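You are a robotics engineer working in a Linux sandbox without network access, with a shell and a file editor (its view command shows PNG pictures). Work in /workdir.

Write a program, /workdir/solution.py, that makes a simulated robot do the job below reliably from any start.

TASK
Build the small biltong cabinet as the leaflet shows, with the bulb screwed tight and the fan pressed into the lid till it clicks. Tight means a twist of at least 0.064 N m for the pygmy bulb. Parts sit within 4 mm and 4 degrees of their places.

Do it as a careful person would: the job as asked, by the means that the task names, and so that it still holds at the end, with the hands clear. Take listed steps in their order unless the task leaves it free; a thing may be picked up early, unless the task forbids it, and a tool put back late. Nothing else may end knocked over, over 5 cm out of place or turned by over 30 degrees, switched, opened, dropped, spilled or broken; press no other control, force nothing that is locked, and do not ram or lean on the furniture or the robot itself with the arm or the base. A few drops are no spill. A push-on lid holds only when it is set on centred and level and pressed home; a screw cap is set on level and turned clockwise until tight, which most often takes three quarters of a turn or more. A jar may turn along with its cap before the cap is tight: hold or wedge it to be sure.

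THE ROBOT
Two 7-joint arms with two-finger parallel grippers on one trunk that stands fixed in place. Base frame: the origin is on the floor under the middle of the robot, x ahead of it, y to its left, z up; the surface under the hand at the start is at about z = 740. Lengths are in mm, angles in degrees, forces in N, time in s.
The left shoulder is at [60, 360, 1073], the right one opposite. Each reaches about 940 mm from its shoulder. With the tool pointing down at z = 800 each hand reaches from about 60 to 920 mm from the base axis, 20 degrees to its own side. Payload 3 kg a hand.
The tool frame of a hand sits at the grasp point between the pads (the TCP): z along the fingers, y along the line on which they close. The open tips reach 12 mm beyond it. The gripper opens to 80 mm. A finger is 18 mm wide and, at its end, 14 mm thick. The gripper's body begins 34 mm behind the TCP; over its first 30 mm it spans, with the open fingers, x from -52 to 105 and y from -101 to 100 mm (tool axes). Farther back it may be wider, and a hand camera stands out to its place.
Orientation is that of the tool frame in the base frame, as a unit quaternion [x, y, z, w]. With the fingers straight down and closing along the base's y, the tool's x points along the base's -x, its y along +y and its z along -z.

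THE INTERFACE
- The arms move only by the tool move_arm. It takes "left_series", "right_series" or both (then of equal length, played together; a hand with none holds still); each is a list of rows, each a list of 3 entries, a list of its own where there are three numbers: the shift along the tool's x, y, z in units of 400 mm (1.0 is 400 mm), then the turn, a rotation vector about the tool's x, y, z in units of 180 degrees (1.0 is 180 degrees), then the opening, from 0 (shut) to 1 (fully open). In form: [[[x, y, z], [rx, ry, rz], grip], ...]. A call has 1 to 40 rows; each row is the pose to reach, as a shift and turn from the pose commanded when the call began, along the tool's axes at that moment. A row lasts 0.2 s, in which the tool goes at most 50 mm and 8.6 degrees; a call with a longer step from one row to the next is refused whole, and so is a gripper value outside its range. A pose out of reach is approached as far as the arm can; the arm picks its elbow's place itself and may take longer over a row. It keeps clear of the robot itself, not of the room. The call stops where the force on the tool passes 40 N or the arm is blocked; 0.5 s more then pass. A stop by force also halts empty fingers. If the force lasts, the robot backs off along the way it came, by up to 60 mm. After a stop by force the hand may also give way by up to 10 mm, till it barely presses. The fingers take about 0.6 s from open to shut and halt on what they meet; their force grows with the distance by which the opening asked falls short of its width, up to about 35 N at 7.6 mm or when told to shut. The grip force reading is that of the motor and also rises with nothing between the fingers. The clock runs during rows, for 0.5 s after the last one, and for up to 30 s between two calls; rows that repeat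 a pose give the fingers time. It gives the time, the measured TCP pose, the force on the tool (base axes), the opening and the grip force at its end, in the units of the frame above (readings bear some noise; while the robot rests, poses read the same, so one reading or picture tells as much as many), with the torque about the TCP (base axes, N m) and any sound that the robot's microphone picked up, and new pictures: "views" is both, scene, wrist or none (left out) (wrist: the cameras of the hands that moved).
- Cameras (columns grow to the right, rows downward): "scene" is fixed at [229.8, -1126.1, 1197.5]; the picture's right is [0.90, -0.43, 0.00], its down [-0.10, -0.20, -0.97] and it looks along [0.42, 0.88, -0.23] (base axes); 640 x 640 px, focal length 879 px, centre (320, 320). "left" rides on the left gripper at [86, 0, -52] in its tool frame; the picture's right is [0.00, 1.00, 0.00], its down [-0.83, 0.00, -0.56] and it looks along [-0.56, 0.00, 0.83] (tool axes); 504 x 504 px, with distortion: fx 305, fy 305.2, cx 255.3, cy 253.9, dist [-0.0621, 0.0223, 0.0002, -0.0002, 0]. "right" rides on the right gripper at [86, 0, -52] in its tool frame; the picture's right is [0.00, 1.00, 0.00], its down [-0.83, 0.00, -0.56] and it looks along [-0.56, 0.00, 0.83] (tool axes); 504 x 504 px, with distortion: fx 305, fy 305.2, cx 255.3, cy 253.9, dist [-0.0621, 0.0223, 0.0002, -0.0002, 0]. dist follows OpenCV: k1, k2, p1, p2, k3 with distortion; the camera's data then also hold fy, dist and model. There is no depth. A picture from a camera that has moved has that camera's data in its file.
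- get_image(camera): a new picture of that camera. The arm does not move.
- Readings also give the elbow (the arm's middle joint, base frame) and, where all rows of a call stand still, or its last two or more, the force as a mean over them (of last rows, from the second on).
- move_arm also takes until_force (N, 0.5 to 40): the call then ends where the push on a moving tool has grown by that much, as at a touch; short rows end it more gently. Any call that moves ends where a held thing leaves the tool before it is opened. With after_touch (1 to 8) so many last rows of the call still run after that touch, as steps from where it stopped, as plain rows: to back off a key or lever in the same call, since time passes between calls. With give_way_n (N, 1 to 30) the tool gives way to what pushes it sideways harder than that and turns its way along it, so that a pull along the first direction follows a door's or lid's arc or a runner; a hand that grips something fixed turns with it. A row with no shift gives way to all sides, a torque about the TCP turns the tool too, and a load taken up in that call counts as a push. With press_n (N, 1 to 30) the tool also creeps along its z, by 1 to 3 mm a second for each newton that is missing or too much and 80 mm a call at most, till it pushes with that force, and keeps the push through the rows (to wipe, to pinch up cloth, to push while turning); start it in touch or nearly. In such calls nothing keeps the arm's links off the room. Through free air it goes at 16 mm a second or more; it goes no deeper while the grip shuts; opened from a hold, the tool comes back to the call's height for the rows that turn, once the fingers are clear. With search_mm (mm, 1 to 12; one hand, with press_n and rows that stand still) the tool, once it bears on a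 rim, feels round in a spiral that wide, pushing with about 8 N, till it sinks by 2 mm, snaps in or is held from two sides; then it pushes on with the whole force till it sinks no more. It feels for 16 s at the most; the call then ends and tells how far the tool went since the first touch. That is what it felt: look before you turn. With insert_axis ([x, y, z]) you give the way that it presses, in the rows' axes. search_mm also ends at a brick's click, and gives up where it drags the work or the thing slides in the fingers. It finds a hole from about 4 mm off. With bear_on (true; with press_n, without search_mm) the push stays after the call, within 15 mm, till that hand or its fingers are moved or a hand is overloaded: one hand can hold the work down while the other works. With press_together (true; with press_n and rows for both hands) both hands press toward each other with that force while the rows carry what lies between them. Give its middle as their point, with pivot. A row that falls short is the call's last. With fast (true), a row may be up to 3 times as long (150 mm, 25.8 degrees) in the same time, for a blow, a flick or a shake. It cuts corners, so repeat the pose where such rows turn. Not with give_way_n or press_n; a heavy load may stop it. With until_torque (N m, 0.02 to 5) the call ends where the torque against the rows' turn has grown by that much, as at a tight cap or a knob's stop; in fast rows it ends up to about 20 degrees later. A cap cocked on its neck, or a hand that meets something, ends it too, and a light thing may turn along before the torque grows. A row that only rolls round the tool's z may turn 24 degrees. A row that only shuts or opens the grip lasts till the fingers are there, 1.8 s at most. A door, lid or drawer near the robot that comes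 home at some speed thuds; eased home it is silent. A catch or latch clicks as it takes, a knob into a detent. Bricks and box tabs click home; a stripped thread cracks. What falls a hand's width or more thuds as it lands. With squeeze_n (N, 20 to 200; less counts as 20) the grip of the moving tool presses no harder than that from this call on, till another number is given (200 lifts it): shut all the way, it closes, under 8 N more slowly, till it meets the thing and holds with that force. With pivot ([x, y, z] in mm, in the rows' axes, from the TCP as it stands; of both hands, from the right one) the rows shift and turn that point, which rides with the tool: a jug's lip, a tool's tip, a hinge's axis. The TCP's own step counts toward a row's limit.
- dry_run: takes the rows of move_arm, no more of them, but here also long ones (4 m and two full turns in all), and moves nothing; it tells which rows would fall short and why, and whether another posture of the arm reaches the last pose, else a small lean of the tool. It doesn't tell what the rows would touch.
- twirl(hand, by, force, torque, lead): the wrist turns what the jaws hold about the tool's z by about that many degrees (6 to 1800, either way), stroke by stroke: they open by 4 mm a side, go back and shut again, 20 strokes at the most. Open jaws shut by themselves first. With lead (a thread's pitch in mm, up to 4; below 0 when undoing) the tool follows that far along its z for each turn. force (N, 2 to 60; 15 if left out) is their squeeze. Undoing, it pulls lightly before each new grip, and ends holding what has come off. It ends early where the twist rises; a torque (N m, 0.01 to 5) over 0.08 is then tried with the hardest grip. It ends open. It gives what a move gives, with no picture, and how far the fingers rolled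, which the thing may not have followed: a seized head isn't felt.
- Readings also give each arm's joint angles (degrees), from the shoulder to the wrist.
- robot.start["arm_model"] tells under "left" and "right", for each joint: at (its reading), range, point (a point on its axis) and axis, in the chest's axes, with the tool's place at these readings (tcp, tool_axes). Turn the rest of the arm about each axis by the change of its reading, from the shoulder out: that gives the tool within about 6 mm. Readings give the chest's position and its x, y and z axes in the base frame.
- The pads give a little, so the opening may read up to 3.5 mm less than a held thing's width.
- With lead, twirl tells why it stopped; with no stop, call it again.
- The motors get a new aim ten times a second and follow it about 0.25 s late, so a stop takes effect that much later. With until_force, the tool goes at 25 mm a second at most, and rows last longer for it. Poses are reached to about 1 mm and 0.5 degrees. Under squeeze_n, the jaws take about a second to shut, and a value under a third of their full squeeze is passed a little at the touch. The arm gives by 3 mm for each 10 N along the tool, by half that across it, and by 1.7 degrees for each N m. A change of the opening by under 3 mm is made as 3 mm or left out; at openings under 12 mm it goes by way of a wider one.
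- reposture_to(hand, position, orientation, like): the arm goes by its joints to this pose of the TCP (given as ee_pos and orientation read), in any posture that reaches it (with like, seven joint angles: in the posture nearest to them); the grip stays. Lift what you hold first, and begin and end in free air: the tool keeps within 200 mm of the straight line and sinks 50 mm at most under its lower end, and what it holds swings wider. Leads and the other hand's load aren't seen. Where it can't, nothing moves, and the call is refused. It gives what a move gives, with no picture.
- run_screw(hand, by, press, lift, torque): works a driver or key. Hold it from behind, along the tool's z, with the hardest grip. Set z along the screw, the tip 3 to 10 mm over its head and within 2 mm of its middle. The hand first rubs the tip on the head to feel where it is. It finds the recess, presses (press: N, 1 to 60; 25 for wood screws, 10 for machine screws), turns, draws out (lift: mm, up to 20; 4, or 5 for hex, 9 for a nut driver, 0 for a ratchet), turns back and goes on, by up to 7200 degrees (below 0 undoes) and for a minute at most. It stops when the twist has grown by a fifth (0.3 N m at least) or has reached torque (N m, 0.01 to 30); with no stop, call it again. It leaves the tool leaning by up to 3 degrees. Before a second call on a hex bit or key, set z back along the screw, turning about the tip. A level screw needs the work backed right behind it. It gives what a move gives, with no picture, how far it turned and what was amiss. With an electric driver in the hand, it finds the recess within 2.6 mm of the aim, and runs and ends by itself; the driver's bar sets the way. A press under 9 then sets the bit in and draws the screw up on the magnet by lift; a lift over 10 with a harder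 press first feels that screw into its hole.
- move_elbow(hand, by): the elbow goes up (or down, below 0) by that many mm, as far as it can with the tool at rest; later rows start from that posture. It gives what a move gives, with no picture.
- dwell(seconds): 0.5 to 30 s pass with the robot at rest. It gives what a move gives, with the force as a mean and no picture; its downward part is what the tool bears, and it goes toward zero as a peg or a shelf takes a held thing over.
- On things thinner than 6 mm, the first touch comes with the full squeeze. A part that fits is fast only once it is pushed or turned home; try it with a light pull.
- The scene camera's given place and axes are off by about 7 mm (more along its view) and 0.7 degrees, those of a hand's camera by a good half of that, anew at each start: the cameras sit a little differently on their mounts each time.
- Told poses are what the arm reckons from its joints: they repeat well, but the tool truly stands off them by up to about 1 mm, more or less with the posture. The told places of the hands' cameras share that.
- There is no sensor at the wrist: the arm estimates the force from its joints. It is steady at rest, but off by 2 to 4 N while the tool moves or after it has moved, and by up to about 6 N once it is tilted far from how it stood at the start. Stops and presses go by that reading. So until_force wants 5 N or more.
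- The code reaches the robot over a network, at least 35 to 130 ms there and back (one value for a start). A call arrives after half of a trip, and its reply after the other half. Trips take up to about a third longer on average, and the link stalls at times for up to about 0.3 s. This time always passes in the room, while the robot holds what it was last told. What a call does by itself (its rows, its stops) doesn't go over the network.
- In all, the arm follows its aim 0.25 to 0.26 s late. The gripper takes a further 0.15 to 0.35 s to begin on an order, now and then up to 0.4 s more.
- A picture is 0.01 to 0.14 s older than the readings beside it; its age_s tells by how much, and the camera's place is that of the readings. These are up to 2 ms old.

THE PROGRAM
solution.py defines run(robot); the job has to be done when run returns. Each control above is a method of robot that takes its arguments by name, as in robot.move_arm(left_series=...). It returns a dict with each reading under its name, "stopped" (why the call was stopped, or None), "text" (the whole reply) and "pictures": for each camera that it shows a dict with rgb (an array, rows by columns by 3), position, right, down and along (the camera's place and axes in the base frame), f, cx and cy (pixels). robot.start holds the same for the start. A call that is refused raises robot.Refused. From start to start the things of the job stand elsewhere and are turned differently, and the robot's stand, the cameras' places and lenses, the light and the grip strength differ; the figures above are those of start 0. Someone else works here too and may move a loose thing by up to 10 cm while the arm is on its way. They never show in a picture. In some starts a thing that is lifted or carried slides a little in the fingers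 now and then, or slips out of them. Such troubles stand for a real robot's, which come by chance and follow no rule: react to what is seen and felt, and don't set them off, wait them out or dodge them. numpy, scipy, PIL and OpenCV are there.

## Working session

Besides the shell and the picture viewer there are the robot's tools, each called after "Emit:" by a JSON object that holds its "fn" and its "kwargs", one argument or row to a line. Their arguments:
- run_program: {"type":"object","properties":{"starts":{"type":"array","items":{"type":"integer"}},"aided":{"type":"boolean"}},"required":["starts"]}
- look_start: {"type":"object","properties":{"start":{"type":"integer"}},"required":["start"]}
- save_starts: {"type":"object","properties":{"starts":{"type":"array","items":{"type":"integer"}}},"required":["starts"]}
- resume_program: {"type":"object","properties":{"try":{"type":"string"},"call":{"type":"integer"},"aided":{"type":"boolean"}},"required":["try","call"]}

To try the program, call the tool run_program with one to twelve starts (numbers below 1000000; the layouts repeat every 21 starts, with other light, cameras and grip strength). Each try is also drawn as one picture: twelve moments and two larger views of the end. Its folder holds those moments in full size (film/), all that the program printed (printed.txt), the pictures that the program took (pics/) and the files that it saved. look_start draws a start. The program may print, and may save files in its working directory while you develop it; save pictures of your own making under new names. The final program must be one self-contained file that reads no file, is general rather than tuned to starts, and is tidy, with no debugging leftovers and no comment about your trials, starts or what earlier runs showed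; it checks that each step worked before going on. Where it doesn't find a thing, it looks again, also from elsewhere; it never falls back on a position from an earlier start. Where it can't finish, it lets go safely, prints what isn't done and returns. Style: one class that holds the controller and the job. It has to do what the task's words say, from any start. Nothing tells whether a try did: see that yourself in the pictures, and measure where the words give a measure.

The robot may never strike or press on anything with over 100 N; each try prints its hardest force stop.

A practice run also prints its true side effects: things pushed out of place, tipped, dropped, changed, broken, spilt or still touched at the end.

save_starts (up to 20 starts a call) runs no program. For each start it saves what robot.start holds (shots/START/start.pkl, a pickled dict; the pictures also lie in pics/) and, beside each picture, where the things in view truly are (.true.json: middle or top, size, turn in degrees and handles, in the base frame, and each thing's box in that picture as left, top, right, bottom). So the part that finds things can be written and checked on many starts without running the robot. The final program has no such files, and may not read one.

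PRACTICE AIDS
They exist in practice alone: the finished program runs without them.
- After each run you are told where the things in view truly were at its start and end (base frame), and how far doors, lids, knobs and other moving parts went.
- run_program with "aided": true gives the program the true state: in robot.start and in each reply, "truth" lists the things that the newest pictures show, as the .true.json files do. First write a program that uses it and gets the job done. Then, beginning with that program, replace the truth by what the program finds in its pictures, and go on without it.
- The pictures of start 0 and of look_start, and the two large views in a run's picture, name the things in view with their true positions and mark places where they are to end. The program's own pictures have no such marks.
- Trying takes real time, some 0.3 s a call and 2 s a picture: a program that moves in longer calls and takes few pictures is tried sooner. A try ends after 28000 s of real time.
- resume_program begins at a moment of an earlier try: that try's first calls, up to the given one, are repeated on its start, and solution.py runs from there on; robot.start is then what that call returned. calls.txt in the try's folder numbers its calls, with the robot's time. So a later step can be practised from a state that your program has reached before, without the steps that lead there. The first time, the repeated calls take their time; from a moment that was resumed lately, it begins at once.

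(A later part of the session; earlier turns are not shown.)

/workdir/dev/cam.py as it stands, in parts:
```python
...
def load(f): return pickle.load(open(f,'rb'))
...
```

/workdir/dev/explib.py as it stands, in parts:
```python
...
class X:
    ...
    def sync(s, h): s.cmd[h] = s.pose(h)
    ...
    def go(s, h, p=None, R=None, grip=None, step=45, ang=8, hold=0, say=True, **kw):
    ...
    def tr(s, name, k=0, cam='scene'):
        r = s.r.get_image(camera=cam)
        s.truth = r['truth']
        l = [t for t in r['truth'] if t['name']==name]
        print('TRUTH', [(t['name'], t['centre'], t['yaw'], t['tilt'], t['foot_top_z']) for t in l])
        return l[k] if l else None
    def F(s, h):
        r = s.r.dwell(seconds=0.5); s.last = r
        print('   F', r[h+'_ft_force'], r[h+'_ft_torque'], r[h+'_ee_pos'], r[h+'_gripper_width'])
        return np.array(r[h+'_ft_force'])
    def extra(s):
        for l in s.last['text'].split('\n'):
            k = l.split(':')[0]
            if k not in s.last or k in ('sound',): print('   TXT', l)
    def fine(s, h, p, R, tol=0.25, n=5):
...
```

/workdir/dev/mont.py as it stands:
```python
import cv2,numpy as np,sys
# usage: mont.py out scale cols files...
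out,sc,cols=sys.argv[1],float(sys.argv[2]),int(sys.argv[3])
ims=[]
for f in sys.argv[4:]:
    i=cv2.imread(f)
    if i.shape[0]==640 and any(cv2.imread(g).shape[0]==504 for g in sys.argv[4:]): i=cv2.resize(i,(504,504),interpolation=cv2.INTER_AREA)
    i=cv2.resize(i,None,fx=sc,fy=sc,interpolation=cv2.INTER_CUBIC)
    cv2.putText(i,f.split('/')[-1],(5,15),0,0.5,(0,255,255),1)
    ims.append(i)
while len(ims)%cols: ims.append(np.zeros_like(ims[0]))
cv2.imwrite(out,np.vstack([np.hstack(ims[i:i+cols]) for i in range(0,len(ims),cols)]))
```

Emit:
{"fn": "resume_program", "kwargs": {
  "try": "005_start0",
  "call": 96,
  "aided": true
}}

```text
start 0: the program ran to its end; ended at 252 s after 21 calls; force stops 1, the hardest at 40 N; side effects: none; picture: runs/006_start0/film.png
truly, at the start (base frame, mm): cabinet base middle [822.0, 193.0, 768.0], turned -79.0 degrees; grooved post middle [738.0, 417.0, 843.0], turned -90.0 degrees; grooved post middle [738.0, 353.0, 843.0], turned -90.0 degrees; grooved post middle [802.0, 417.0, 843.0], turned -90.0 degrees; grooved post middle [802.0, 353.0, 843.0], turned -90.0 degrees; clear wide panel middle [810.0, 555.0, 832.0], turned -90.0 degrees; notched end panel middle [690.0, 555.0, 832.0], turned -90.0 degrees; clear wide panel middle [870.0, 555.0, 832.0], turned -90.0 degrees; notched end panel middle [750.0, 555.0, 832.0], turned -90.0 degrees; hanging rod middle [660.0, -150.0, 764.0], turned -90.0 degrees; hanging rod middle [694.0, -150.0, 764.0], turned -90.0 degrees; hanging rod middle [730.0, -150.0, 764.0], turned -90.0 degrees; slotted drip shield middle [867.0, 5.0, 778.0], turned -105.0 degrees; cabinet lid middle [883.0, -187.0, 756.0], turned -95.0 degrees; pygmy bulb middle [670.0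, 15.0, 771.0], turned -90.0 degrees; blue fan middle [746.0, -2.0, 756.0], turned -81.0 degrees
truly, at the end (base frame, mm): cabinet base middle [611.0, 170.0, 768.0], turned -95.0 degrees; grooved post middle [738.0, 417.0, 843.0], turned -90.0 degrees; grooved post middle [738.0, 353.0, 843.0], turned -90.0 degrees; grooved post middle [802.0, 417.0, 843.0], turned -90.0 degrees; grooved post middle [802.0, 353.0, 843.0], turned -90.0 degrees; clear wide panel middle [810.0, 555.0, 832.0], turned -90.0 degrees; notched end panel middle [690.0, 555.0, 832.0], turned -90.0 degrees; clear wide panel middle [870.0, 555.0, 832.0], turned -90.0 degrees; notched end panel middle [750.0, 555.0, 832.0], turned -90.0 degrees; hanging rod middle [660.0, -150.0, 764.0], turned -90.0 degrees; hanging rod middle [694.0, -150.0, 764.0], turned -90.0 degrees; hanging rod middle [730.0, -150.0, 764.0], turned -90.0 degrees; slotted drip shield middle [867.0, 5.0, 778.0], turned -105.0 degrees; cabinet lid middle [883.0, -187.0, 756.0], turned -95.0 degrees; pygmy bulb middle [611.0, 170.0, 811.0], turned -85.0 degrees; blue fan middle [746.0, -2.0, 756.0], turned -81.0 degrees
   F [-0.4, 1.0, -0.7] [-0.06, -0.18, -0.15] [611.0, 169.8, 848.7] 26.6
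right t 117.6 at [611.2 170.6 842.1] err [ 0.2  0.6 -0.9] [-0.11  0.11 -0.11] F [-1.6, 0.4, -0.1] T [0.1, -0.29, -0.06] w 26.6 20.9 q [42.3, 55.9, 2.5, 65.9, -2.4, 58.3, 45.1]  
right t 120.3 at [611.6 170.4 834. ] err [ 0.6  0.4 19. ] [-0.11  0.11 -0.11] F [-0.5, 1.3, -0.2] T [0.03, -0.11, -0.06] w 26.3 20.1 q [42.3, 56.7, 2.4, 65.8, -2.4, 57.7, 45.1] STOP stopped in row 10 (right hand): the force on the tool changed by as much as was asked; the commanded pose now lies on the row's line, as far along as the tool got
   F [-0.7, 1.3, 0.0] [0.02, -0.1, -0.05] [611.6, 170.4, 834.0] 26.3
TRUTH [('pygmy bulb', [611.0, 170.0, 819.0], -90.0, 0, [792.0, 847.0])]
   F [-3.1, -1.2, 6.8] [-0.04, -0.03, -0.05] [611.7, 170.4, 833.9] 26.3
TRUTH [('pygmy bulb', [611.0, 170.0, 819.0], -90.0, 0, [792.0, 847.0])]
   F [-0.4, 0.1, -1.3] [0.02, -0.01, -0.09] [611.4, 170.0, 829.5] 41.4
TRUTH [('pygmy bulb', [611.0, 170.0, 814.0], -89.0, 0, [786.0, 841.0])]
182.4 None [42.5, 56.5, 2.1, 67.1, -2.0, 55.9, 44.6]
   F [-1.3, 1.9, -1.4] [-0.12, -0.21, -0.16] [610.6, 170.2, 826.5] 41.0
TRUTH [('pygmy bulb', [611.0, 170.0, 811.0], -76.0, 0, [784.0, 839.0])]
223.6 None [34.5, 57.3, 14.2, 67.8, -14.5, 55.5, -22.7]
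   F [0.0, 1.7, -2.4] [-0.16, 0.0, -0.02] [610.7, 170.2, 826.4] 41.0
TRUTH [('pygmy bulb', [611.0, 170.0, 811.0], -80.0, 0, [784.0, 839.0])]
237.9 None [34.8, 57.3, 13.8, 67.7, -13.8, 55.5, -19.9]
   F [-0.8, 1.6, -1.3] [-0.17, -0.11, -0.2] [610.7, 170.1, 826.4] 41.0
TRUTH [('pygmy bulb', [611.0, 170.0, 811.0], -85.0, 0, [784.0, 839.0])]
252.2 None [35.2, 57.2, 13.1, 67.8, -13.0, 55.3, -16.0]
TRUTH [('cabinet base', [611.0, 170.0, 768.0], -95.0, 0, [740.0, 797.0])]
```

```bash
cd /workdir; python3 - <<'E'
s=open('dev/explib.py').read()
s=s.replace("if k not in s.last or k in ('sound',): print('   TXT', l)","if not any(k.startswith(a) for a in ('t','left_','right_','chest')) or k.startswith(('tw','tu','th','to')): print('   TXT', l)")
open('dev/explib.py','w').write(s)
E
cat > dev/e4.py <<'E'
def run(robot):
    x = X(robot); x.grip['right']=0
    for k in range(2):
        x.last = robot.twirl(hand='right', by=720, force=15, torque=0.075, lead=2.8); print(x.last['text']); print([k for k in x.last]); x.F('right'); x.tr('pygmy bulb', cam='right')
    x.sync('right')
    x.go('right', grip=0, hold=4, squeeze_n=20); x.extra(); x.F('right')
    for k in range(3):
        x.last = robot.move_arm(right_series=[[[0,0,0],[0,0,(i+1)*1.0/180],0] for i in range(8)]); x.extra(); x.F('right'); x.tr('pygmy bulb', cam='right'); print([(t['centre'],t['yaw']) for t in x.truth if t['name']=='cabinet base'])
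E
cat dev/explib.py dev/e4.py > solution.py; cat runs/006_start0/calls.txt | tail -22
```

```text
96 115.5 s get_image
97 116.6 s dwell
98 117.6 s move_arm
99 120.3 s move_arm
100 121.4 s dwell
101 121.5 s get_image
102 122.7 s move_arm
103 123.8 s dwell
104 123.9 s get_image
105 181.3 s twirl
106 182.4 s dwell
107 182.5 s get_image
108 222.4 s twirl
109 223.6 s dwell
110 223.8 s get_image
111 236.8 s twirl
112 237.9 s dwell
113 238.0 s get_image
114 251.1 s twirl
115 252.2 s dwell
116 252.3 s get_image
117 252.4 s get_image
```

Emit:
{"fn": "resume_program", "kwargs": {
  "try": "006_start0",
  "call": 107,
  "aided": true
}}

```text
start 0: the program ran to its end; ended at 251 s after 17 calls; force stops 0; side effects: bb bulb is still touched; picture: runs/007_start0/film.png
truly, at the start (base frame, mm): cabinet base middle [822.0, 193.0, 768.0], turned -79.0 degrees; grooved post middle [738.0, 417.0, 843.0], turned -90.0 degrees; grooved post middle [738.0, 353.0, 843.0], turned -90.0 degrees; grooved post middle [802.0, 417.0, 843.0], turned -90.0 degrees; grooved post middle [802.0, 353.0, 843.0], turned -90.0 degrees; clear wide panel middle [810.0, 555.0, 832.0], turned -90.0 degrees; notched end panel middle [690.0, 555.0, 832.0], turned -90.0 degrees; clear wide panel middle [870.0, 555.0, 832.0], turned -90.0 degrees; notched end panel middle [750.0, 555.0, 832.0], turned -90.0 degrees; hanging rod middle [660.0, -150.0, 764.0], turned -90.0 degrees; hanging rod middle [694.0, -150.0, 764.0], turned -90.0 degrees; hanging rod middle [730.0, -150.0, 764.0], turned -90.0 degrees; slotted drip shield middle [867.0, 5.0, 778.0], turned -105.0 degrees; cabinet lid middle [883.0, -187.0, 756.0], turned -95.0 degrees; pygmy bulb middle [670.0,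 15.0, 771.0], turned -90.0 degrees; blue fan middle [746.0, -2.0, 756.0], turned -81.0 degrees
truly, at the end (base frame, mm): cabinet base middle [611.0, 170.0, 768.0], turned -95.0 degrees; grooved post middle [738.0, 417.0, 843.0], turned -90.0 degrees; grooved post middle [738.0, 353.0, 843.0], turned -90.0 degrees; grooved post middle [802.0, 417.0, 843.0], turned -90.0 degrees; grooved post middle [802.0, 353.0, 843.0], turned -90.0 degrees; clear wide panel middle [810.0, 555.0, 832.0], turned -90.0 degrees; notched end panel middle [690.0, 555.0, 832.0], turned -90.0 degrees; clear wide panel middle [870.0, 555.0, 832.0], turned -90.0 degrees; notched end panel middle [750.0, 555.0, 832.0], turned -90.0 degrees; hanging rod middle [660.0, -150.0, 764.0], turned -90.0 degrees; hanging rod middle [694.0, -150.0, 764.0], turned -90.0 degrees; hanging rod middle [730.0, -150.0, 764.0], turned -90.0 degrees; slotted drip shield middle [867.0, 5.0, 778.0], turned -105.0 degrees; cabinet lid middle [883.0, -187.0, 756.0], turned -95.0 degrees; pygmy bulb middle [611.0, 170.0, 811.0], turned -90.0 degrees; blue fan middle [746.0, -2.0, 756.0], turned -81.0 degrees
.5, 7.0, 146.7, 3.1, 57.7, -15.4]
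left_elbow: [10.0, 330.9, 1393.9]
right_ee_pos: [610.5, 169.8, 826.8]
right_orientation: [-0.566, 0.824, 0.001, 0.006]
right_ft_force: [-0.1, 1.0, -0.2]
right_mean force: [-0.11, 1.04, -0.3]
right_ft_torque: [-0.12, -0.18, -0.22]
right_gripper_width: 41.0
right_finger_force: 0.2
right_joint angles: [35.0, 57.5, 13.6, 67.2, -13.7, 56.2, -19.0]
right_elbow: [301.9, -167.0, 1174.9]
chest position: [-0.0, -0.1, 1073.1]
chest axes: [[1.0, 0.0, 0.0], [0.0, 1.0, 0.0], [0.0, 0.0, 1.0]]
stops so far: 1, the hardest at 40 N
fingers rolled: 2.0
strokes: 2
stopped: the twist at the wrist rose to the torque asked for
['stopped', 'text', 't', 'left_ee_pos', 'left_orientation', 'left_ft_force', 'left_mean force', 'left_ft_torque', 'left_gripper_width', 'left_finger_force', 'left_joint angles', 'left_elbow', 'right_ee_pos', 'right_orientation', 'right_ft_force', 'right_mean force', 'right_ft_torque', 'right_gripper_width', 'right_finger_force', 'right_joint angles', 'right_elbow', 'chest position', 'chest axes', 'stops so far', 'fingers rolled', 'strokes', 'truth', 'pictures']
   F [-0.1, 0.9, -0.3] [-0.11, -0.18, -0.22] [610.5, 169.9, 826.8] 41.0
TRUTH [('pygmy bulb', [611.0, 170.0, 811.0], -81.0, 0, [784.0, 839.0])]
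right t 239.8 at [610.5 169.8 826.8] err [ 0.  -0.1  0. ] [-0.06  0.1  -0.06] F [-0.1, 1.0, -0.3] T [-0.12, -0.16, -0.24] w 25.9 20.5 q [35.0, 57.5, 13.6, 67.1, -13.7, 56.2, -18.9]  
   TXT right joints allow a turn about the tool's z of: [150.0, -200.0]
   TXT stops so far: 1, the hardest at 40 N
   F [-0.2, 1.0, -0.3] [-0.12, -0.18, -0.24] [610.5, 169.8, 826.8] 25.9
   TXT right joints allow a turn about the tool's z of: [150.0, -210.0]
   TXT stops so far: 1, the hardest at 40 N
   F [0.1, 1.9, -0.6] [-0.2, 0.02, -0.06] [610.5, 169.9, 826.8] 25.9
TRUTH [('pygmy bulb', [611.0, 170.0, 811.0], -88.0, 0, [784.0, 839.0])]
[([611.0, 170.0, 768.0], -95.0)]
   TXT right joints allow a turn about the tool's z of: [140.0, -220.0]
   TXT stops so far: 1, the hardest at 40 N
   F [-0.8, 1.4, 0.5] [-0.17, -0.23, 0.18] [610.5, 169.8, 826.7] 25.9
TRUTH [('pygmy bulb', [611.0, 170.0, 811.0], -90.0, 0, [783.0, 839.0])]
[([611.0, 170.0, 768.0], -95.0)]
   TXT right joints allow a turn about the tool's z of: [130.0, -230.0]
   TXT stops so far: 1, the hardest at 40 N
   F [-0.6, 0.7, -0.7] [-0.06, -0.17, 0.07] [610.5, 169.8, 826.7] 26.3
TRUTH [('pygmy bulb', [611.0, 170.0, 811.0], -90.0, 0, [783.0, 839.0])]
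[([611.0, 170.0, 768.0], -95.0)]
```

```bash
cd /workdir; cat runs/007_start0/printed.txt
```

```text
t: 222.2
left_ee_pos: [451.1, 449.3, 1051.6]
left_orientation: [0.0, 1.0, 0.003, -0.001]
left_ft_force: [-0.5, -1.1, 2.9]
left_mean force: [-0.54, -1.14, 2.81]
left_ft_torque: [0.03, 0.02, 0.11]
left_gripper_width: 79.6
left_finger_force: 0.0
left_joint angles: [-20.1, -24.5, 7.0, 146.7, 3.1, 57.7, -15.4]
left_elbow: [10.0, 330.9, 1393.9]
right_ee_pos: [610.5, 169.8, 826.8]
right_orientation: [-0.585, 0.811, 0.001, 0.007]
right_ft_force: [0.2, 1.5, -2.4]
right_mean force: [0.21, 1.47, -2.38]
right_ft_torque: [-0.06, -0.17, -0.1]
right_gripper_width: 41.0
right_finger_force: 0.1
right_joint angles: [34.7, 57.5, 14.0, 67.3, -14.3, 56.1, -21.4]
right_elbow: [302.9, -167.1, 1175.9]
chest position: [-0.0, -0.1, 1073.1]
chest axes: [[1.0, 0.0, 0.0], [0.0, 1.0, 0.0], [0.0, 0.0, 1.0]]
stops so far: 1, the hardest at 40 N
fingers rolled: 321.0
strokes: 4
stopped: the twist at the wrist rose to the torque asked for
['stopped', 'text', 't', 'left_ee_pos', 'left_orientation', 'left_ft_force', 'left_mean force', 'left_ft_torque', 'left_gripper_width', 'left_finger_force', 'left_joint angles', 'left_elbow', 'right_ee_pos', 'right_orientation', 'right_ft_force', 'right_mean force', 'right_ft_torque', 'right_gripper_width', 'right_finger_force', 'right_joint angles', 'right_elbow', 'chest position', 'chest axes', 'stops so far', 'fingers rolled', 'strokes', 'truth', 'pictures']
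   F [0.2, 1.5, -2.4] [-0.06, -0.16, -0.1] [610.5, 169.8, 826.8] 41.0
TRUTH [('pygmy bulb', [611.0, 170.0, 811.0], -77.0, 0, [784.0, 839.0])]
t: 236.2
left_ee_pos: [451.1, 449.3, 1051.6]
left_orientation: [0.0, 1.0, 0.003, -0.001]
left_ft_force: [-0.5, -1.7, 2.0]
left_mean force: [-0.52, -1.77, 2.06]
left_ft_torque: [0.14, 0.01, 0.03]
left_gripper_width: 79.6
left_finger_force: 0.0
left_joint angles: [-20.1, -24.5, 7.0, 146.7, 3.1, 57.7, -15.4]
left_elbow: [10.0, 330.9, 1393.9]
right_ee_pos: [610.5, 169.8, 826.8]
right_orientation: [-0.566, 0.824, 0.001, 0.006]
right_ft_force: [-0.1, 1.0, -0.2]
right_mean force: [-0.11, 1.04, -0.3]
right_ft_torque: [-0.12, -0.18, -0.22]
right_gripper_width: 41.0
right_finger_force: 0.2
right_joint angles: [35.0, 57.5, 13.6, 67.2, -13.7, 56.2, -19.0]
right_elbow: [301.9, -167.0, 1174.9]
chest position: [-0.0, -0.1, 1073.1]
chest axes: [[1.0, 0.0, 0.0], [0.0, 1.0, 0.0], [0.0, 0.0, 1.0]]
stops so far: 1, the hardest at 40 N
fingers rolled: 2.0
strokes: 2
stopped: the twist at the wrist rose to the torque asked for
['stopped', 'text', 't', 'left_ee_pos', 'left_orientation', 'left_ft_force', 'left_mean force', 'left_ft_torque', 'left_gripper_width', 'left_finger_force', 'left_joint angles', 'left_elbow', 'right_ee_pos', 'right_orientation', 'right_ft_force', 'right_mean force', 'right_ft_torque', 'right_gripper_width', 'right_finger_force', 'right_joint angles', 'right_elbow', 'chest position', 'chest axes', 'stops so far', 'fingers rolled', 'strokes', 'truth', 'pictures']
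   F [-0.1, 0.9, -0.3] [-0.11, -0.18, -0.22] [610.5, 169.9, 826.8] 41.0
TRUTH [('pygmy bulb', [611.0, 170.0, 811.0], -81.0, 0, [784.0, 839.0])]
right t 239.8 at [610.5 169.8 826.8] err [ 0.  -0.1  0. ] [-0.06  0.1  -0.06] F [-0.1, 1.0, -0.3] T [-0.12, -0.16, -0.24] w 25.9 20.5 q [35.0, 57.5, 13.6, 67.1, -13.7, 56.2, -18.9]  
   TXT right joints allow a turn about the tool's z of: [150.0, -200.0]
   TXT stops so far: 1, the hardest at 40 N
   F [-0.2, 1.0, -0.3] [-0.12, -0.18, -0.24] [610.5, 169.8, 826.8] 25.9
   TXT right joints allow a turn about the tool's z of: [150.0, -210.0]
   TXT stops so far: 1, the hardest at 40 N
   F [0.1, 1.9, -0.6] [-0.2, 0.02, -0.06] [610.5, 169.9, 826.8] 25.9
TRUTH [('pygmy bulb', [611.0, 170.0, 811.0], -88.0, 0, [784.0, 839.0])]
[([611.0, 170.0, 768.0], -95.0)]
   TXT right joints allow a turn about the tool's z of: [140.0, -220.0]
   TXT stops so far: 1, the hardest at 40 N
   F [-0.8, 1.4, 0.5] [-0.17, -0.23, 0.18] [610.5, 169.8, 826.7] 25.9
TRUTH [('pygmy bulb', [611.0, 170.0, 811.0], -90.0, 0, [783.0, 839.0])]
[([611.0, 170.0, 768.0], -95.0)]
   TXT right joints allow a turn about the tool's z of: [130.0, -230.0]
   TXT stops so far: 1, the hardest at 40 N
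   F [-0.6, 0.7, -0.7] [-0.06, -0.17, 0.07] [610.5, 169.8, 826.7] 26.3
TRUTH [('pygmy bulb', [611.0, 170.0, 811.0], -90.0, 0, [783.0, 839.0])]
[([611.0, 170.0, 768.0], -95.0)]
```

```bash
cd /workdir; cat > dev/e4.py <<'E'
def run(robot):
    x = X(robot); x.grip['right']=0
    x.last = robot.twirl(hand='right', by=280, force=15, torque=0.03, lead=2.8); x.extra(); x.tr('pygmy bulb', cam='right')
    for tq in (0.03,0.04,0.05,0.064,0.08,0.1,0.12,0.15,0.2,0.3,0.5):
        print('torque',tq)
        x.last = robot.twirl(hand='right', by=90, force=15, torque=tq, lead=2.8); print('   ',x.last['t'],x.last['text'].split('chest axes')[1].split('\n')[2:]); x.tr('pygmy bulb', cam='right')
        print([(t['centre'],t['yaw']) for t in x.truth if t['name']=='cabinet base'])
E
cat dev/explib.py dev/e4.py > solution.py
```

```text
(no output)
```

Emit:
{"fn": "resume_program", "kwargs": {
  "try": "006_start0",
  "call": 107,
  "aided": true
}}

```text
start 0: the program ran to its end; ended at 402 s after 24 calls; force stops 0; side effects: none; picture: runs/008_start0/film.png
truly, at the start (base frame, mm): cabinet base middle [822.0, 193.0, 768.0], turned -79.0 degrees; grooved post middle [738.0, 417.0, 843.0], turned -90.0 degrees; grooved post middle [738.0, 353.0, 843.0], turned -90.0 degrees; grooved post middle [802.0, 417.0, 843.0], turned -90.0 degrees; grooved post middle [802.0, 353.0, 843.0], turned -90.0 degrees; clear wide panel middle [810.0, 555.0, 832.0], turned -90.0 degrees; notched end panel middle [690.0, 555.0, 832.0], turned -90.0 degrees; clear wide panel middle [870.0, 555.0, 832.0], turned -90.0 degrees; notched end panel middle [750.0, 555.0, 832.0], turned -90.0 degrees; hanging rod middle [660.0, -150.0, 764.0], turned -90.0 degrees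; hanging rod middle [694.0, -150.0, 764.0], turned -90.0 degrees; hanging rod middle [730.0, -150.0, 764.0], turned -90.0 degrees; slotted drip shield middle [867.0, 5.0, 778.0], turned -105.0 degrees; cabinet lid middle [883.0, -187.0, 756.0], turned -95.0 degrees; pygmy bulb middle [670.0, 15.0, 771.0], turned -90.0 degrees; blue fan middle [746.0, -2.0, 756.0], turned -81.0 degrees
truly, at the end (base frame, mm): cabinet base middle [611.0, 169.0, 768.0], turned -98.0 degrees; grooved post middle [738.0, 417.0, 843.0], turned -90.0 degrees; grooved post middle [738.0, 353.0, 843.0], turned -90.0 degrees; grooved post middle [802.0, 417.0, 843.0], turned -90.0 degrees; grooved post middle [802.0, 353.0, 843.0], turned -90.0 degrees; clear wide panel middle [810.0, 555.0, 832.0], turned -90.0 degrees; notched end panel middle [690.0, 555.0, 832.0], turned -90.0 degrees; clear wide panel middle [870.0, 555.0, 832.0], turned -90.0 degrees; notched end panel middle [750.0, 555.0, 832.0], turned -90.0 degrees; hanging rod middle [660.0, -150.0, 764.0], turned -90.0 degrees; hanging rod middle [694.0, -150.0, 764.0], turned -90.0 degrees; hanging rod middle [730.0, -150.0, 764.0], turned -90.0 degrees; slotted drip shield middle [867.0, 5.0, 778.0], turned -105.0 degrees; cabinet lid middle [883.0, -187.0, 756.0], turned -95.0 degrees; pygmy bulb middle [611.0, 169.0, 811.0], turned -93.0 degrees; blue fan middle [746.0, -2.0, 756.0], turned -81.0 degrees
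.0, 170.0, 812.0], -18.0, 0, [784.0, 839.0])]
torque 0.03
    267.0 ['fingers rolled: 32.0', 'strokes: 2', 'stopped: the twist at the wrist rose to the torque asked for']
TRUTH [('pygmy bulb', [611.0, 170.0, 811.0], -67.0, 0, [784.0, 839.0])]
[([611.0, 170.0, 768.0], -95.0)]
torque 0.04
    279.8 ['fingers rolled: 2.0', 'strokes: 2', 'stopped: the twist at the wrist rose to the torque asked for']
TRUTH [('pygmy bulb', [611.0, 170.0, 811.0], -70.0, 0, [784.0, 839.0])]
[([611.0, 170.0, 768.0], -95.0)]
torque 0.05
    293.2 ['fingers rolled: 2.0', 'strokes: 2', 'stopped: the twist at the wrist rose to the torque asked for']
TRUTH [('pygmy bulb', [611.0, 170.0, 811.0], -73.0, 0, [784.0, 839.0])]
[([611.0, 170.0, 768.0], -95.0)]
torque 0.064
    306.1 ['fingers rolled: 2.0', 'strokes: 2', 'stopped: the twist at the wrist rose to the torque asked for']
TRUTH [('pygmy bulb', [611.0, 170.0, 811.0], -79.0, 0, [784.0, 839.0])]
[([611.0, 170.0, 768.0], -95.0)]
torque 0.08
    319.5 ['fingers rolled: 2.0', 'strokes: 2', 'stopped: the twist at the wrist rose to the torque asked for']
TRUTH [('pygmy bulb', [611.0, 170.0, 811.0], -82.0, 0, [784.0, 839.0])]
[([611.0, 170.0, 768.0], -95.0)]
torque 0.1
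    333.0 ['fingers rolled: 2.0', 'strokes: 2', 'stopped: the twist at the wrist rose to the torque asked for']
TRUTH [('pygmy bulb', [611.0, 170.0, 811.0], -86.0, 0, [784.0, 839.0])]
[([611.0, 170.0, 768.0], -95.0)]
torque 0.12
    346.1 ['fingers rolled: 2.0', 'strokes: 2', 'stopped: the twist at the wrist rose to the torque asked for']
TRUTH [('pygmy bulb', [611.0, 170.0, 811.0], -87.0, 0, [784.0, 839.0])]
[([611.0, 170.0, 768.0], -95.0)]
torque 0.15
    359.8 ['fingers rolled: 2.0', 'strokes: 2', 'stopped: the twist at the wrist rose to the torque asked for']
TRUTH [('pygmy bulb', [611.0, 170.0, 811.0], -88.0, 0, [784.0, 839.0])]
[([611.0, 170.0, 768.0], -95.0)]
torque 0.2
    372.6 ['fingers rolled: 2.0', 'strokes: 2', 'stopped: the twist at the wrist rose to the torque asked for']
TRUTH [('pygmy bulb', [611.0, 170.0, 811.0], -89.0, 0, [784.0, 839.0])]
[([611.0, 170.0, 768.0], -95.0)]
torque 0.3
    386.1 ['fingers rolled: 8.0', 'strokes: 2', 'stopped: the twist at the wrist rose to the torque asked for']
TRUTH [('pygmy bulb', [611.0, 170.0, 811.0], -87.0, 0, [784.0, 839.0])]
[([611.0, 170.0, 768.0], -95.0)]
torque 0.5
    402.2 ['fingers rolled: 90.0', 'strokes: 2']
TRUTH [('pygmy bulb', [611.0, 169.0, 811.0], -93.0, 0, [783.0, 838.0])]
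[([611.0, 169.0, 768.0], -98.0)]
```

```bash
cd /workdir; cat runs/008_start0/printed.txt
```

```text
   TXT stops so far: 1, the hardest at 40 N
   TXT fingers rolled: 280.0
   TXT strokes: 9
TRUTH [('pygmy bulb', [611.0, 170.0, 812.0], -18.0, 0, [784.0, 839.0])]
torque 0.03
    267.0 ['fingers rolled: 32.0', 'strokes: 2', 'stopped: the twist at the wrist rose to the torque asked for']
TRUTH [('pygmy bulb', [611.0, 170.0, 811.0], -67.0, 0, [784.0, 839.0])]
[([611.0, 170.0, 768.0], -95.0)]
torque 0.04
    279.8 ['fingers rolled: 2.0', 'strokes: 2', 'stopped: the twist at the wrist rose to the torque asked for']
TRUTH [('pygmy bulb', [611.0, 170.0, 811.0], -70.0, 0, [784.0, 839.0])]
[([611.0, 170.0, 768.0], -95.0)]
torque 0.05
    293.2 ['fingers rolled: 2.0', 'strokes: 2', 'stopped: the twist at the wrist rose to the torque asked for']
TRUTH [('pygmy bulb', [611.0, 170.0, 811.0], -73.0, 0, [784.0, 839.0])]
[([611.0, 170.0, 768.0], -95.0)]
torque 0.064
    306.1 ['fingers rolled: 2.0', 'strokes: 2', 'stopped: the twist at the wrist rose to the torque asked for']
TRUTH [('pygmy bulb', [611.0, 170.0, 811.0], -79.0, 0, [784.0, 839.0])]
[([611.0, 170.0, 768.0], -95.0)]
torque 0.08
    319.5 ['fingers rolled: 2.0', 'strokes: 2', 'stopped: the twist at the wrist rose to the torque asked for']
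TRUTH [('pygmy bulb', [611.0, 170.0, 811.0], -82.0, 0, [784.0, 839.0])]
[([611.0, 170.0, 768.0], -95.0)]
torque 0.1
    333.0 ['fingers rolled: 2.0', 'strokes: 2', 'stopped: the twist at the wrist rose to the torque asked for']
TRUTH [('pygmy bulb', [611.0, 170.0, 811.0], -86.0, 0, [784.0, 839.0])]
[([611.0, 170.0, 768.0], -95.0)]
torque 0.12
    346.1 ['fingers rolled: 2.0', 'strokes: 2', 'stopped: the twist at the wrist rose to the torque asked for']
TRUTH [('pygmy bulb', [611.0, 170.0, 811.0], -87.0, 0, [784.0, 839.0])]
[([611.0, 170.0, 768.0], -95.0)]
torque 0.15
    359.8 ['fingers rolled: 2.0', 'strokes: 2', 'stopped: the twist at the wrist rose to the torque asked for']
TRUTH [('pygmy bulb', [611.0, 170.0, 811.0], -88.0, 0, [784.0, 839.0])]
[([611.0, 170.0, 768.0], -95.0)]
torque 0.2
    372.6 ['fingers rolled: 2.0', 'strokes: 2', 'stopped: the twist at the wrist rose to the torque asked for']
TRUTH [('pygmy bulb', [611.0, 170.0, 811.0], -89.0, 0, [784.0, 839.0])]
[([611.0, 170.0, 768.0], -95.0)]
torque 0.3
    386.1 ['fingers rolled: 8.0', 'strokes: 2', 'stopped: the twist at the wrist rose to the torque asked for']
TRUTH [('pygmy bulb', [611.0, 170.0, 811.0], -87.0, 0, [784.0, 839.0])]
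[([611.0, 170.0, 768.0], -95.0)]
torque 0.5
    402.2 ['fingers rolled: 90.0', 'strokes: 2']
TRUTH [('pygmy bulb', [611.0, 169.0, 811.0], -93.0, 0, [783.0, 838.0])]
[([611.0, 169.0, 768.0], -98.0)]
```

```bash
cd /workdir; cat > /tmp/a.py <<'E'
import pickle,numpy as np
from scipy.spatial.transform import Rotation as Rot
np.set_printoptions(precision=2,suppress=True,linewidth=200)
def m(s,h,p):
    R=Rot.from_quat(s[h+'_orientation']).as_matrix()
    A=np.array([p['right'],p['down'],p['along']])
    return R.T@(p['position']-s[h+'_ee_pos']), np.degrees(np.arctan2(*(R.T@A[2])[[0,2]])), (R.T@A[0])*100
for i in range(8):
    s=pickle.load(open(f'shots/{i}/start.pkl','rb'))
    print(i,*[m(s,h,s['pictures'][h]) for h in('left','right')])
for i in range(11):
    p=pickle.load(open(f'runs/005_start0/x_cl{i}.pkl','rb'))
    print(m(p['reply'],'left',p), p['age_s'], p['position'], p['right'])
print(p['reply'].keys())
E
python3 /tmp/a.py; cd runs/005_start0;  python3 ../../dev/mont.py /tmp/m0.png 0.8 5 x_cl?.png x_cl10.png x_cr?.png
```

```text
0 (array([ 86.41,  -1.  , -52.73]), np.float64(-34.13679095418806), array([ -0.16, 100.  ,  -0.02])) (array([ 86.5 ,  -1.73, -53.3 ]), np.float64(-34.179375980332125), array([ -0.27, 100.  ,   0.06]))
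1 (array([ 86.4,  -0.8, -52.8]), np.float64(-34.1827240753219), array([ -0.1 , 100.  ,   0.14])) (array([ 86.7,  -1.7, -53.2]), np.float64(-34.220818960711995), array([ -0.06, 100.  ,   0.12]))
2 (array([ 86.7 ,  -1.07, -52.8 ]), np.float64(-34.24936382122434), array([  0.14, 100.  ,  -0.07])) (array([ 86.2 ,  -1.61, -53.  ]), np.float64(-34.27807555484565), array([  0.09, 100.  ,  -0.08]))
3 (array([ 86.4,  -1.1, -52.6]), np.float64(-34.104832523909955), array([  0.15, 100.  ,  -0.06])) (array([ 86.4 ,  -1.53, -53.2 ]), np.float64(-34.15108338788075), array([  0.05, 100.  ,  -0.14]))
4 (array([ 86.6,  -0.9, -52.5]), np.float64(-34.23351574450815), array([ -0.01, 100.  ,  -0.1 ])) (array([ 86.4 ,  -1.37, -53.2 ]), np.float64(-34.19210251344566), array([  0.1 , 100.  ,  -0.12]))
5 (array([ 86.5,  -1.1, -52.6]), np.float64(-34.179505075466444), array([ -0.15, 100.  ,   0.04])) (array([ 86.4,  -1.6, -53.4]), np.float64(-34.200162084394634), array([ -0.14, 100.  ,   0.06]))
6 (array([ 86.3,  -1.1, -52.7]), np.float64(-34.24621177067153), array([ -0.06, 100.  ,  -0.03])) (array([ 86.4,  -1.6, -53. ]), np.float64(-34.26535808319673), array([ -0.03, 100.  ,  -0.02]))
7 (array([ 86.5,  -1.1, -52.5]), np.float64(-34.179505075466444), array([  0.08, 100.  ,   0.  ])) (array([ 86.8 ,  -1.53, -53.4 ]), np.float64(-34.17158823691071), array([ -0.04, 100.  ,  -0.01]))Traceback (most recent call last):
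  File "/tmp/a.py", line 13, in <module>
    print(m(p['reply'],'left',p), p['age_s'], p['position'], p['right'])
          ~^^^^^^^^^^^^^^^^^^^^^
  File "/tmp/a.py", line 5, in m
    R=Rot.from_quat(s[h+'_orientation']).as_matrix()
                    ~^^^^^^^^^^^^^^^^^^
KeyError: 'left_orientation'
```

View /tmp/m0.png

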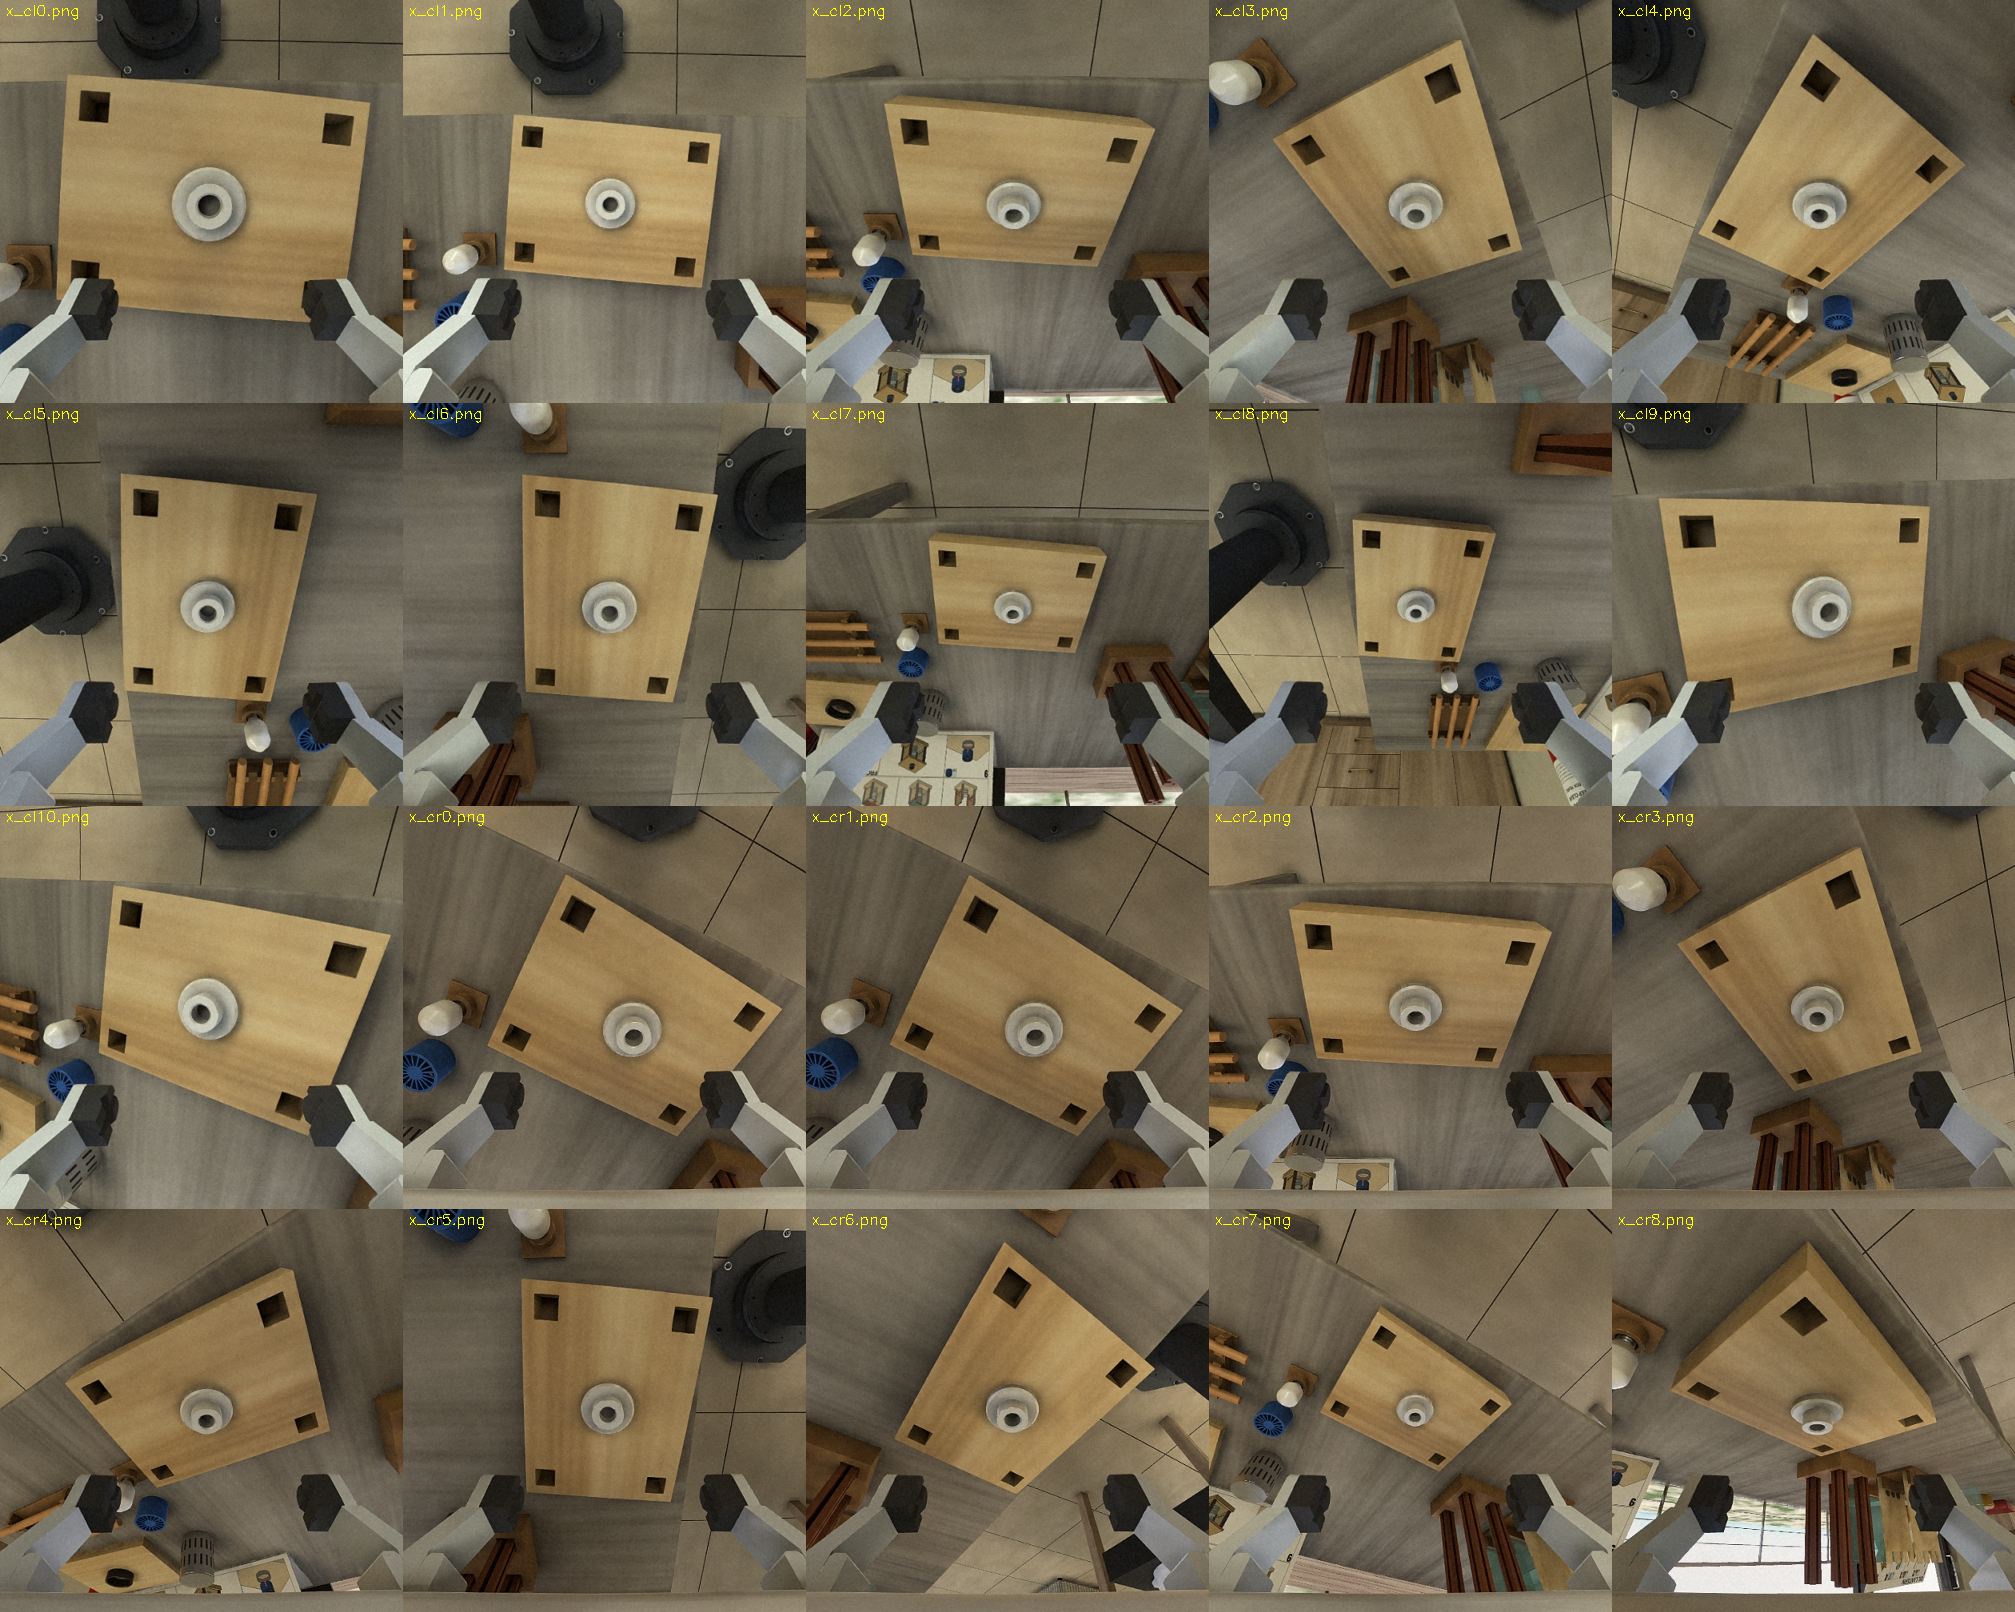

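```bash
cd /workdir; cat > dev/fitlib.py <<'E'
import numpy as np, cv2
from types import SimpleNamespace as NS
from scipy.spatial.transform import Rotation as Rot
from scipy.ndimage import map_coordinates
def rv(v): return Rot.from_rotvec(v, degrees=True).as_matrix()
def mkview(p):
    A=np.array([p['right'],p['down'],p['along']],float).T
    u,_,vt=np.linalg.svd(A)
    return NS(rgb=p['rgb'].astype(np.float32),p=np.array(p['position'],float),R=u@vt,f=np.array([p['f'],p.get('fy',p['f'])]),c=np.array([p['cx'],p['cy']]),dist=np.array(p.get('dist',[0]*5),float))
def corrected(v,m):
    return NS(**{**v.__dict__,'p':v.p+v.R@m[:3],'R':v.R@rv(m[3:])})
def project(v,X):
    c=(np.asarray(X,float)-v.p)@v.R
    z=np.maximum(c[...,2],1.0); x,y=c[...,0]/z,c[...,1]/z; k1,k2,p1,p2,k3=v.dist; r2=np.minimum(x*x+y*y,3)
    g=1+r2*(k1+r2*(k2+r2*k3))
    return np.stack([x*g+2*p1*x*y+p2*(r2+2*x*x), y*g+p1*(r2+2*y*y)+2*p2*x*y],-1)*v.f+v.c
def seg(a,b,inside,step=3.0,trim=2.0):
    a,b=np.array(a,float),np.array(b,float); L=np.linalg.norm(b-a); t=(b-a)/L
    s=np.linspace(trim,L-trim,max(2,int((L-2*trim)/step)+1))
    P=a+s[:,None]*t
    return np.stack([P,P+0.5*t,P+0.5*np.array(inside,float)],1)
def rect(cx,cy,hx,hy,z,sign=1,step=3.0,trim=2.0):
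    c=[(cx-hx,cy-hy),(cx+hx,cy-hy),(cx+hx,cy+hy),(cx-hx,cy+hy)]; ins=[(0,1),(-1,0),(0,-1),(1,0)]
    return np.concatenate([seg((*c[i],z),(*c[(i+1)%4],z),(sign*ins[i][0],sign*ins[i][1],0),step,trim) for i in range(4)])
def find(img,uv3,w):
    uv=uv3[:,0]; t=uv3[:,1]-uv; t/=np.linalg.norm(t,axis=1,keepdims=True)+1e-9
    n=np.stack([-t[:,1],t[:,0]],1); n*=np.sign(((uv3[:,2]-uv)*n).sum(1))[:,None]
    s=np.arange(-w-1.5,w+1.51,0.5)
    pts=uv[:,None,None]+s[None,:,None,None]*n[:,None,None]+np.array([-1,0,1.])[None,None,:,None]*t[:,None,None]
    prof=map_coordinates(img,[pts[...,1],pts[...,0]],order=1,mode='nearest').mean(2)
    g=(prof[:,4:]+prof[:,3:-1]-prof[:,1:-3]-prof[:,:-4])/2; s=s[2:-2]
    k=np.argmax(g[:,1:-1],1)+1; i=np.arange(len(k))
    a,b,c=g[i,k-1],g[i,k],g[i,k+1]
    d=s[k]+0.25*(a-c)/np.minimum(a-2*b+c,-1e-6)
    ok=(b>=a)&(b>=c)&(b>6)&(uv.min(1)>4)&(uv.max(1)<img.shape[0]-5)
    return uv+d[:,None]*n,n,ok,b
def fit(imgs,model,x0,sig,wins=(12,6,3,2)):
    x=np.array(x0,float); sig=np.array(sig,float)
    for w in wins:
        F=[find(im,u,w) for im,u in zip(imgs,model(x))]
        T,N,ok=(np.concatenate([f[i] for f in F]) for i in range(3))
        res=lambda x:((np.concatenate([u[:,0] for u in model(x)])-T)*N).sum(1)
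        r=res(x); J=np.stack([(res(x+e)-r)/0.01 for e in np.eye(len(x))*0.01],1)
        dx=np.zeros_like(x)
        for sc in np.geomspace(w,max(0.3,w/8),6):
            W=ok/(1+((r+J@dx)/sc)**2)**2/ (0.5**2)
            H=J.T@(J*W[:,None])+np.diag(1/sig**2)
            dx=-np.linalg.solve(H,J.T@(W*r)+(x-x0)/sig**2)
        x=x+dx
    r=res(x); return x,r,ok,np.sqrt(np.diag(np.linalg.inv(H)))
E
cat > /tmp/a.py <<'E'
import sys,pickle,time; sys.path.insert(0,'/workdir/dev')
from fitlib import *
np.set_printoptions(precision=2,suppress=True,linewidth=200)
def base(sx=60,sy=85,h=10.5,ox=81,oy=106):
    return np.concatenate([rect(a*sx,b*sy,h,h,0,-1,2) for a in(1,-1) for b in(1,-1)]+[rect(0,0,ox,oy,0,1,8,4)])
def place(M,x): return M@rv([0,0,x[3]]).T+x[:3]
for h,n in (('l',11),('r',9)):
    V=[mkview(pickle.load(open(f'runs/005_start0/x_c{h}{i}.pkl','rb'))) for i in range(n)]
    I=[v.rgb@np.float32([0.8,0.5,-0.5]) for v in V]
    t=time.time()
    def model(x):
        P=place(base(*x[10:15]),x[:4]); return [project(corrected(v,x[4:10]),P) for v in V]
    M=base()
    def model(x):
        Q=M*[1+x[10]/100,1+x[11]/100,1]
        P=place(Q,x[:4]); return [project(corrected(v,x[4:10]),P) for v in V]
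    x,r,ok,sd=fit(I,model,[611,170,775,-5]+[0]*8,[5,5,3,3,4,4,4,.5,.5,.5,1,1],(16,10,6,3,2,2))
    print(h,x,sd,time.time()-t,'rms',np.median(np.abs(r[ok])),ok.mean())
    for v,im in zip(V,I):
        vc=corrected(v,x[4:10])
        y,r,ok,sd=fit([im],lambda y:[project(vc,place(M,y))],x[:4],[5,5,5,3],(3,2,2))
        y2,r2,ok2,sd=fit([im],lambda y:[project(vc,place(M,y))],x[:4],[5,5,.001,3],(3,2,2))
        print('   ',y-x[:4],np.median(np.abs(r[ok])).round(2),y2-x[:4], 'sock bias',np.median(r[:144][ok[:144]]).round(2),'out',np.median(r[144:][ok[144:]]).round(2))
E
python3 /tmp/a.py
```

```text
l [610.19 170.47 774.49  -5.27  -2.26  -1.03   1.    -0.25   0.21  -0.17   0.08   0.19] [0.03 0.02 0.08 0.08 0.13 0.09 0.23 0.02 0.03 0.08 0.1  0.09] 0.14266276359558105 rms 0.26218387118438324 0.9687981510015409
    [-0.04 -0.07  0.09  0.06] 0.13 [-0.04 -0.04  0.    0.06] sock bias 0.09 out -0.1
    [-0.03  0.2   0.58 -0.01] 0.13 [-0.04  0.25  0.    0.01] sock bias 0.14 out -0.04
    [-0.   -0.03  0.2  -0.03] 0.13 [ 0.08 -0.03  0.   -0.04] sock bias 0.12 out -0.06
    [ 0.21 -0.23  0.34 -0.07] 0.17 [ 0.28 -0.18  0.   -0.05] sock bias 0.18 out -0.01
    [-0.35 -0.21  0.17 -0.01] 0.13 [-0.31 -0.26  0.   -0.01] sock bias 0.22 out 0.01
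    [ 0.29  0.16  0.18 -0.04] 0.13 [ 0.32  0.14  0.   -0.02] sock bias 0.15 out -0.05
    [-0.02 -0.25  0.52 -0.02] 0.14 [-0.12 -0.27  0.    0.01] sock bias 0.14 out -0.02
    [ 0.05 -0.17 -0.03  0.01] 0.11 [ 0.04 -0.17 -0.    0.01] sock bias 0.14 out -0.02
    [-0.57  0.08 -0.14  0.1 ] 0.12 [-0.58  0.14 -0.    0.09] sock bias 0.14 out -0.06
    [ 0.49 -0.18  0.52  0.01] 0.18 [ 0.48 -0.11  0.    0.08] sock bias 0.15 out -0.07
    [-0.07  0.58 -0.24  0.07] 0.16 [-0.09  0.59 -0.    0.06] sock bias 0.18 out -0.06
r [611.37 170.68 774.04  -5.21  -0.21   2.2   -2.97  -0.26   0.18   0.2   -0.22  -0.22] [0.03 0.03 0.09 0.06 0.13 0.11 0.25 0.02 0.03 0.05 0.12 0.12] 0.11322331428527832 rms 0.15472455352930564 0.9948210922787194
    [ 0.3   0.05 -0.54  0.01] 0.12 [ 0.15 -0.04 -0.    0.01] sock bias 0.14 out -0.01
    [ 0.16  0.3  -0.44  0.02] 0.14 [ 0.05  0.2  -0.   -0.  ] sock bias 0.15 out -0.03
    [ 0.31  0.15 -0.67  0.03] 0.11 [-0.06  0.19 -0.    0.04] sock bias 0.06 out -0.07
    [ 0.23  0.22 -0.44 -0.08] 0.1 [ 0.12  0.07 -0.   -0.11] sock bias 0.12 out -0.03
    [ 0.2  -0.27 -0.6   0.06] 0.12 [-0.08 -0.11 -0.    0.07] sock bias 0.13 out -0.04
    [-0.11  0.21 -0.47 -0.03] 0.14 [-0.1   0.07 -0.   -0.02] sock bias 0.11 out -0.1
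    [-0.03  0.05 -0.25 -0.04] 0.11 [ 0.04 -0.03 -0.   -0.05] sock bias 0.15 out -0.03
    [-0.08  0.07 -0.25  0.07] 0.11 [-0.21  0.02 -0.    0.07] sock bias 0.13 out -0.01
    [ 0.71  0.27 -0.26 -0.04] 0.08 [ 0.51  0.13 -0.   -0.04] sock bias 0.07 out 0.0
```

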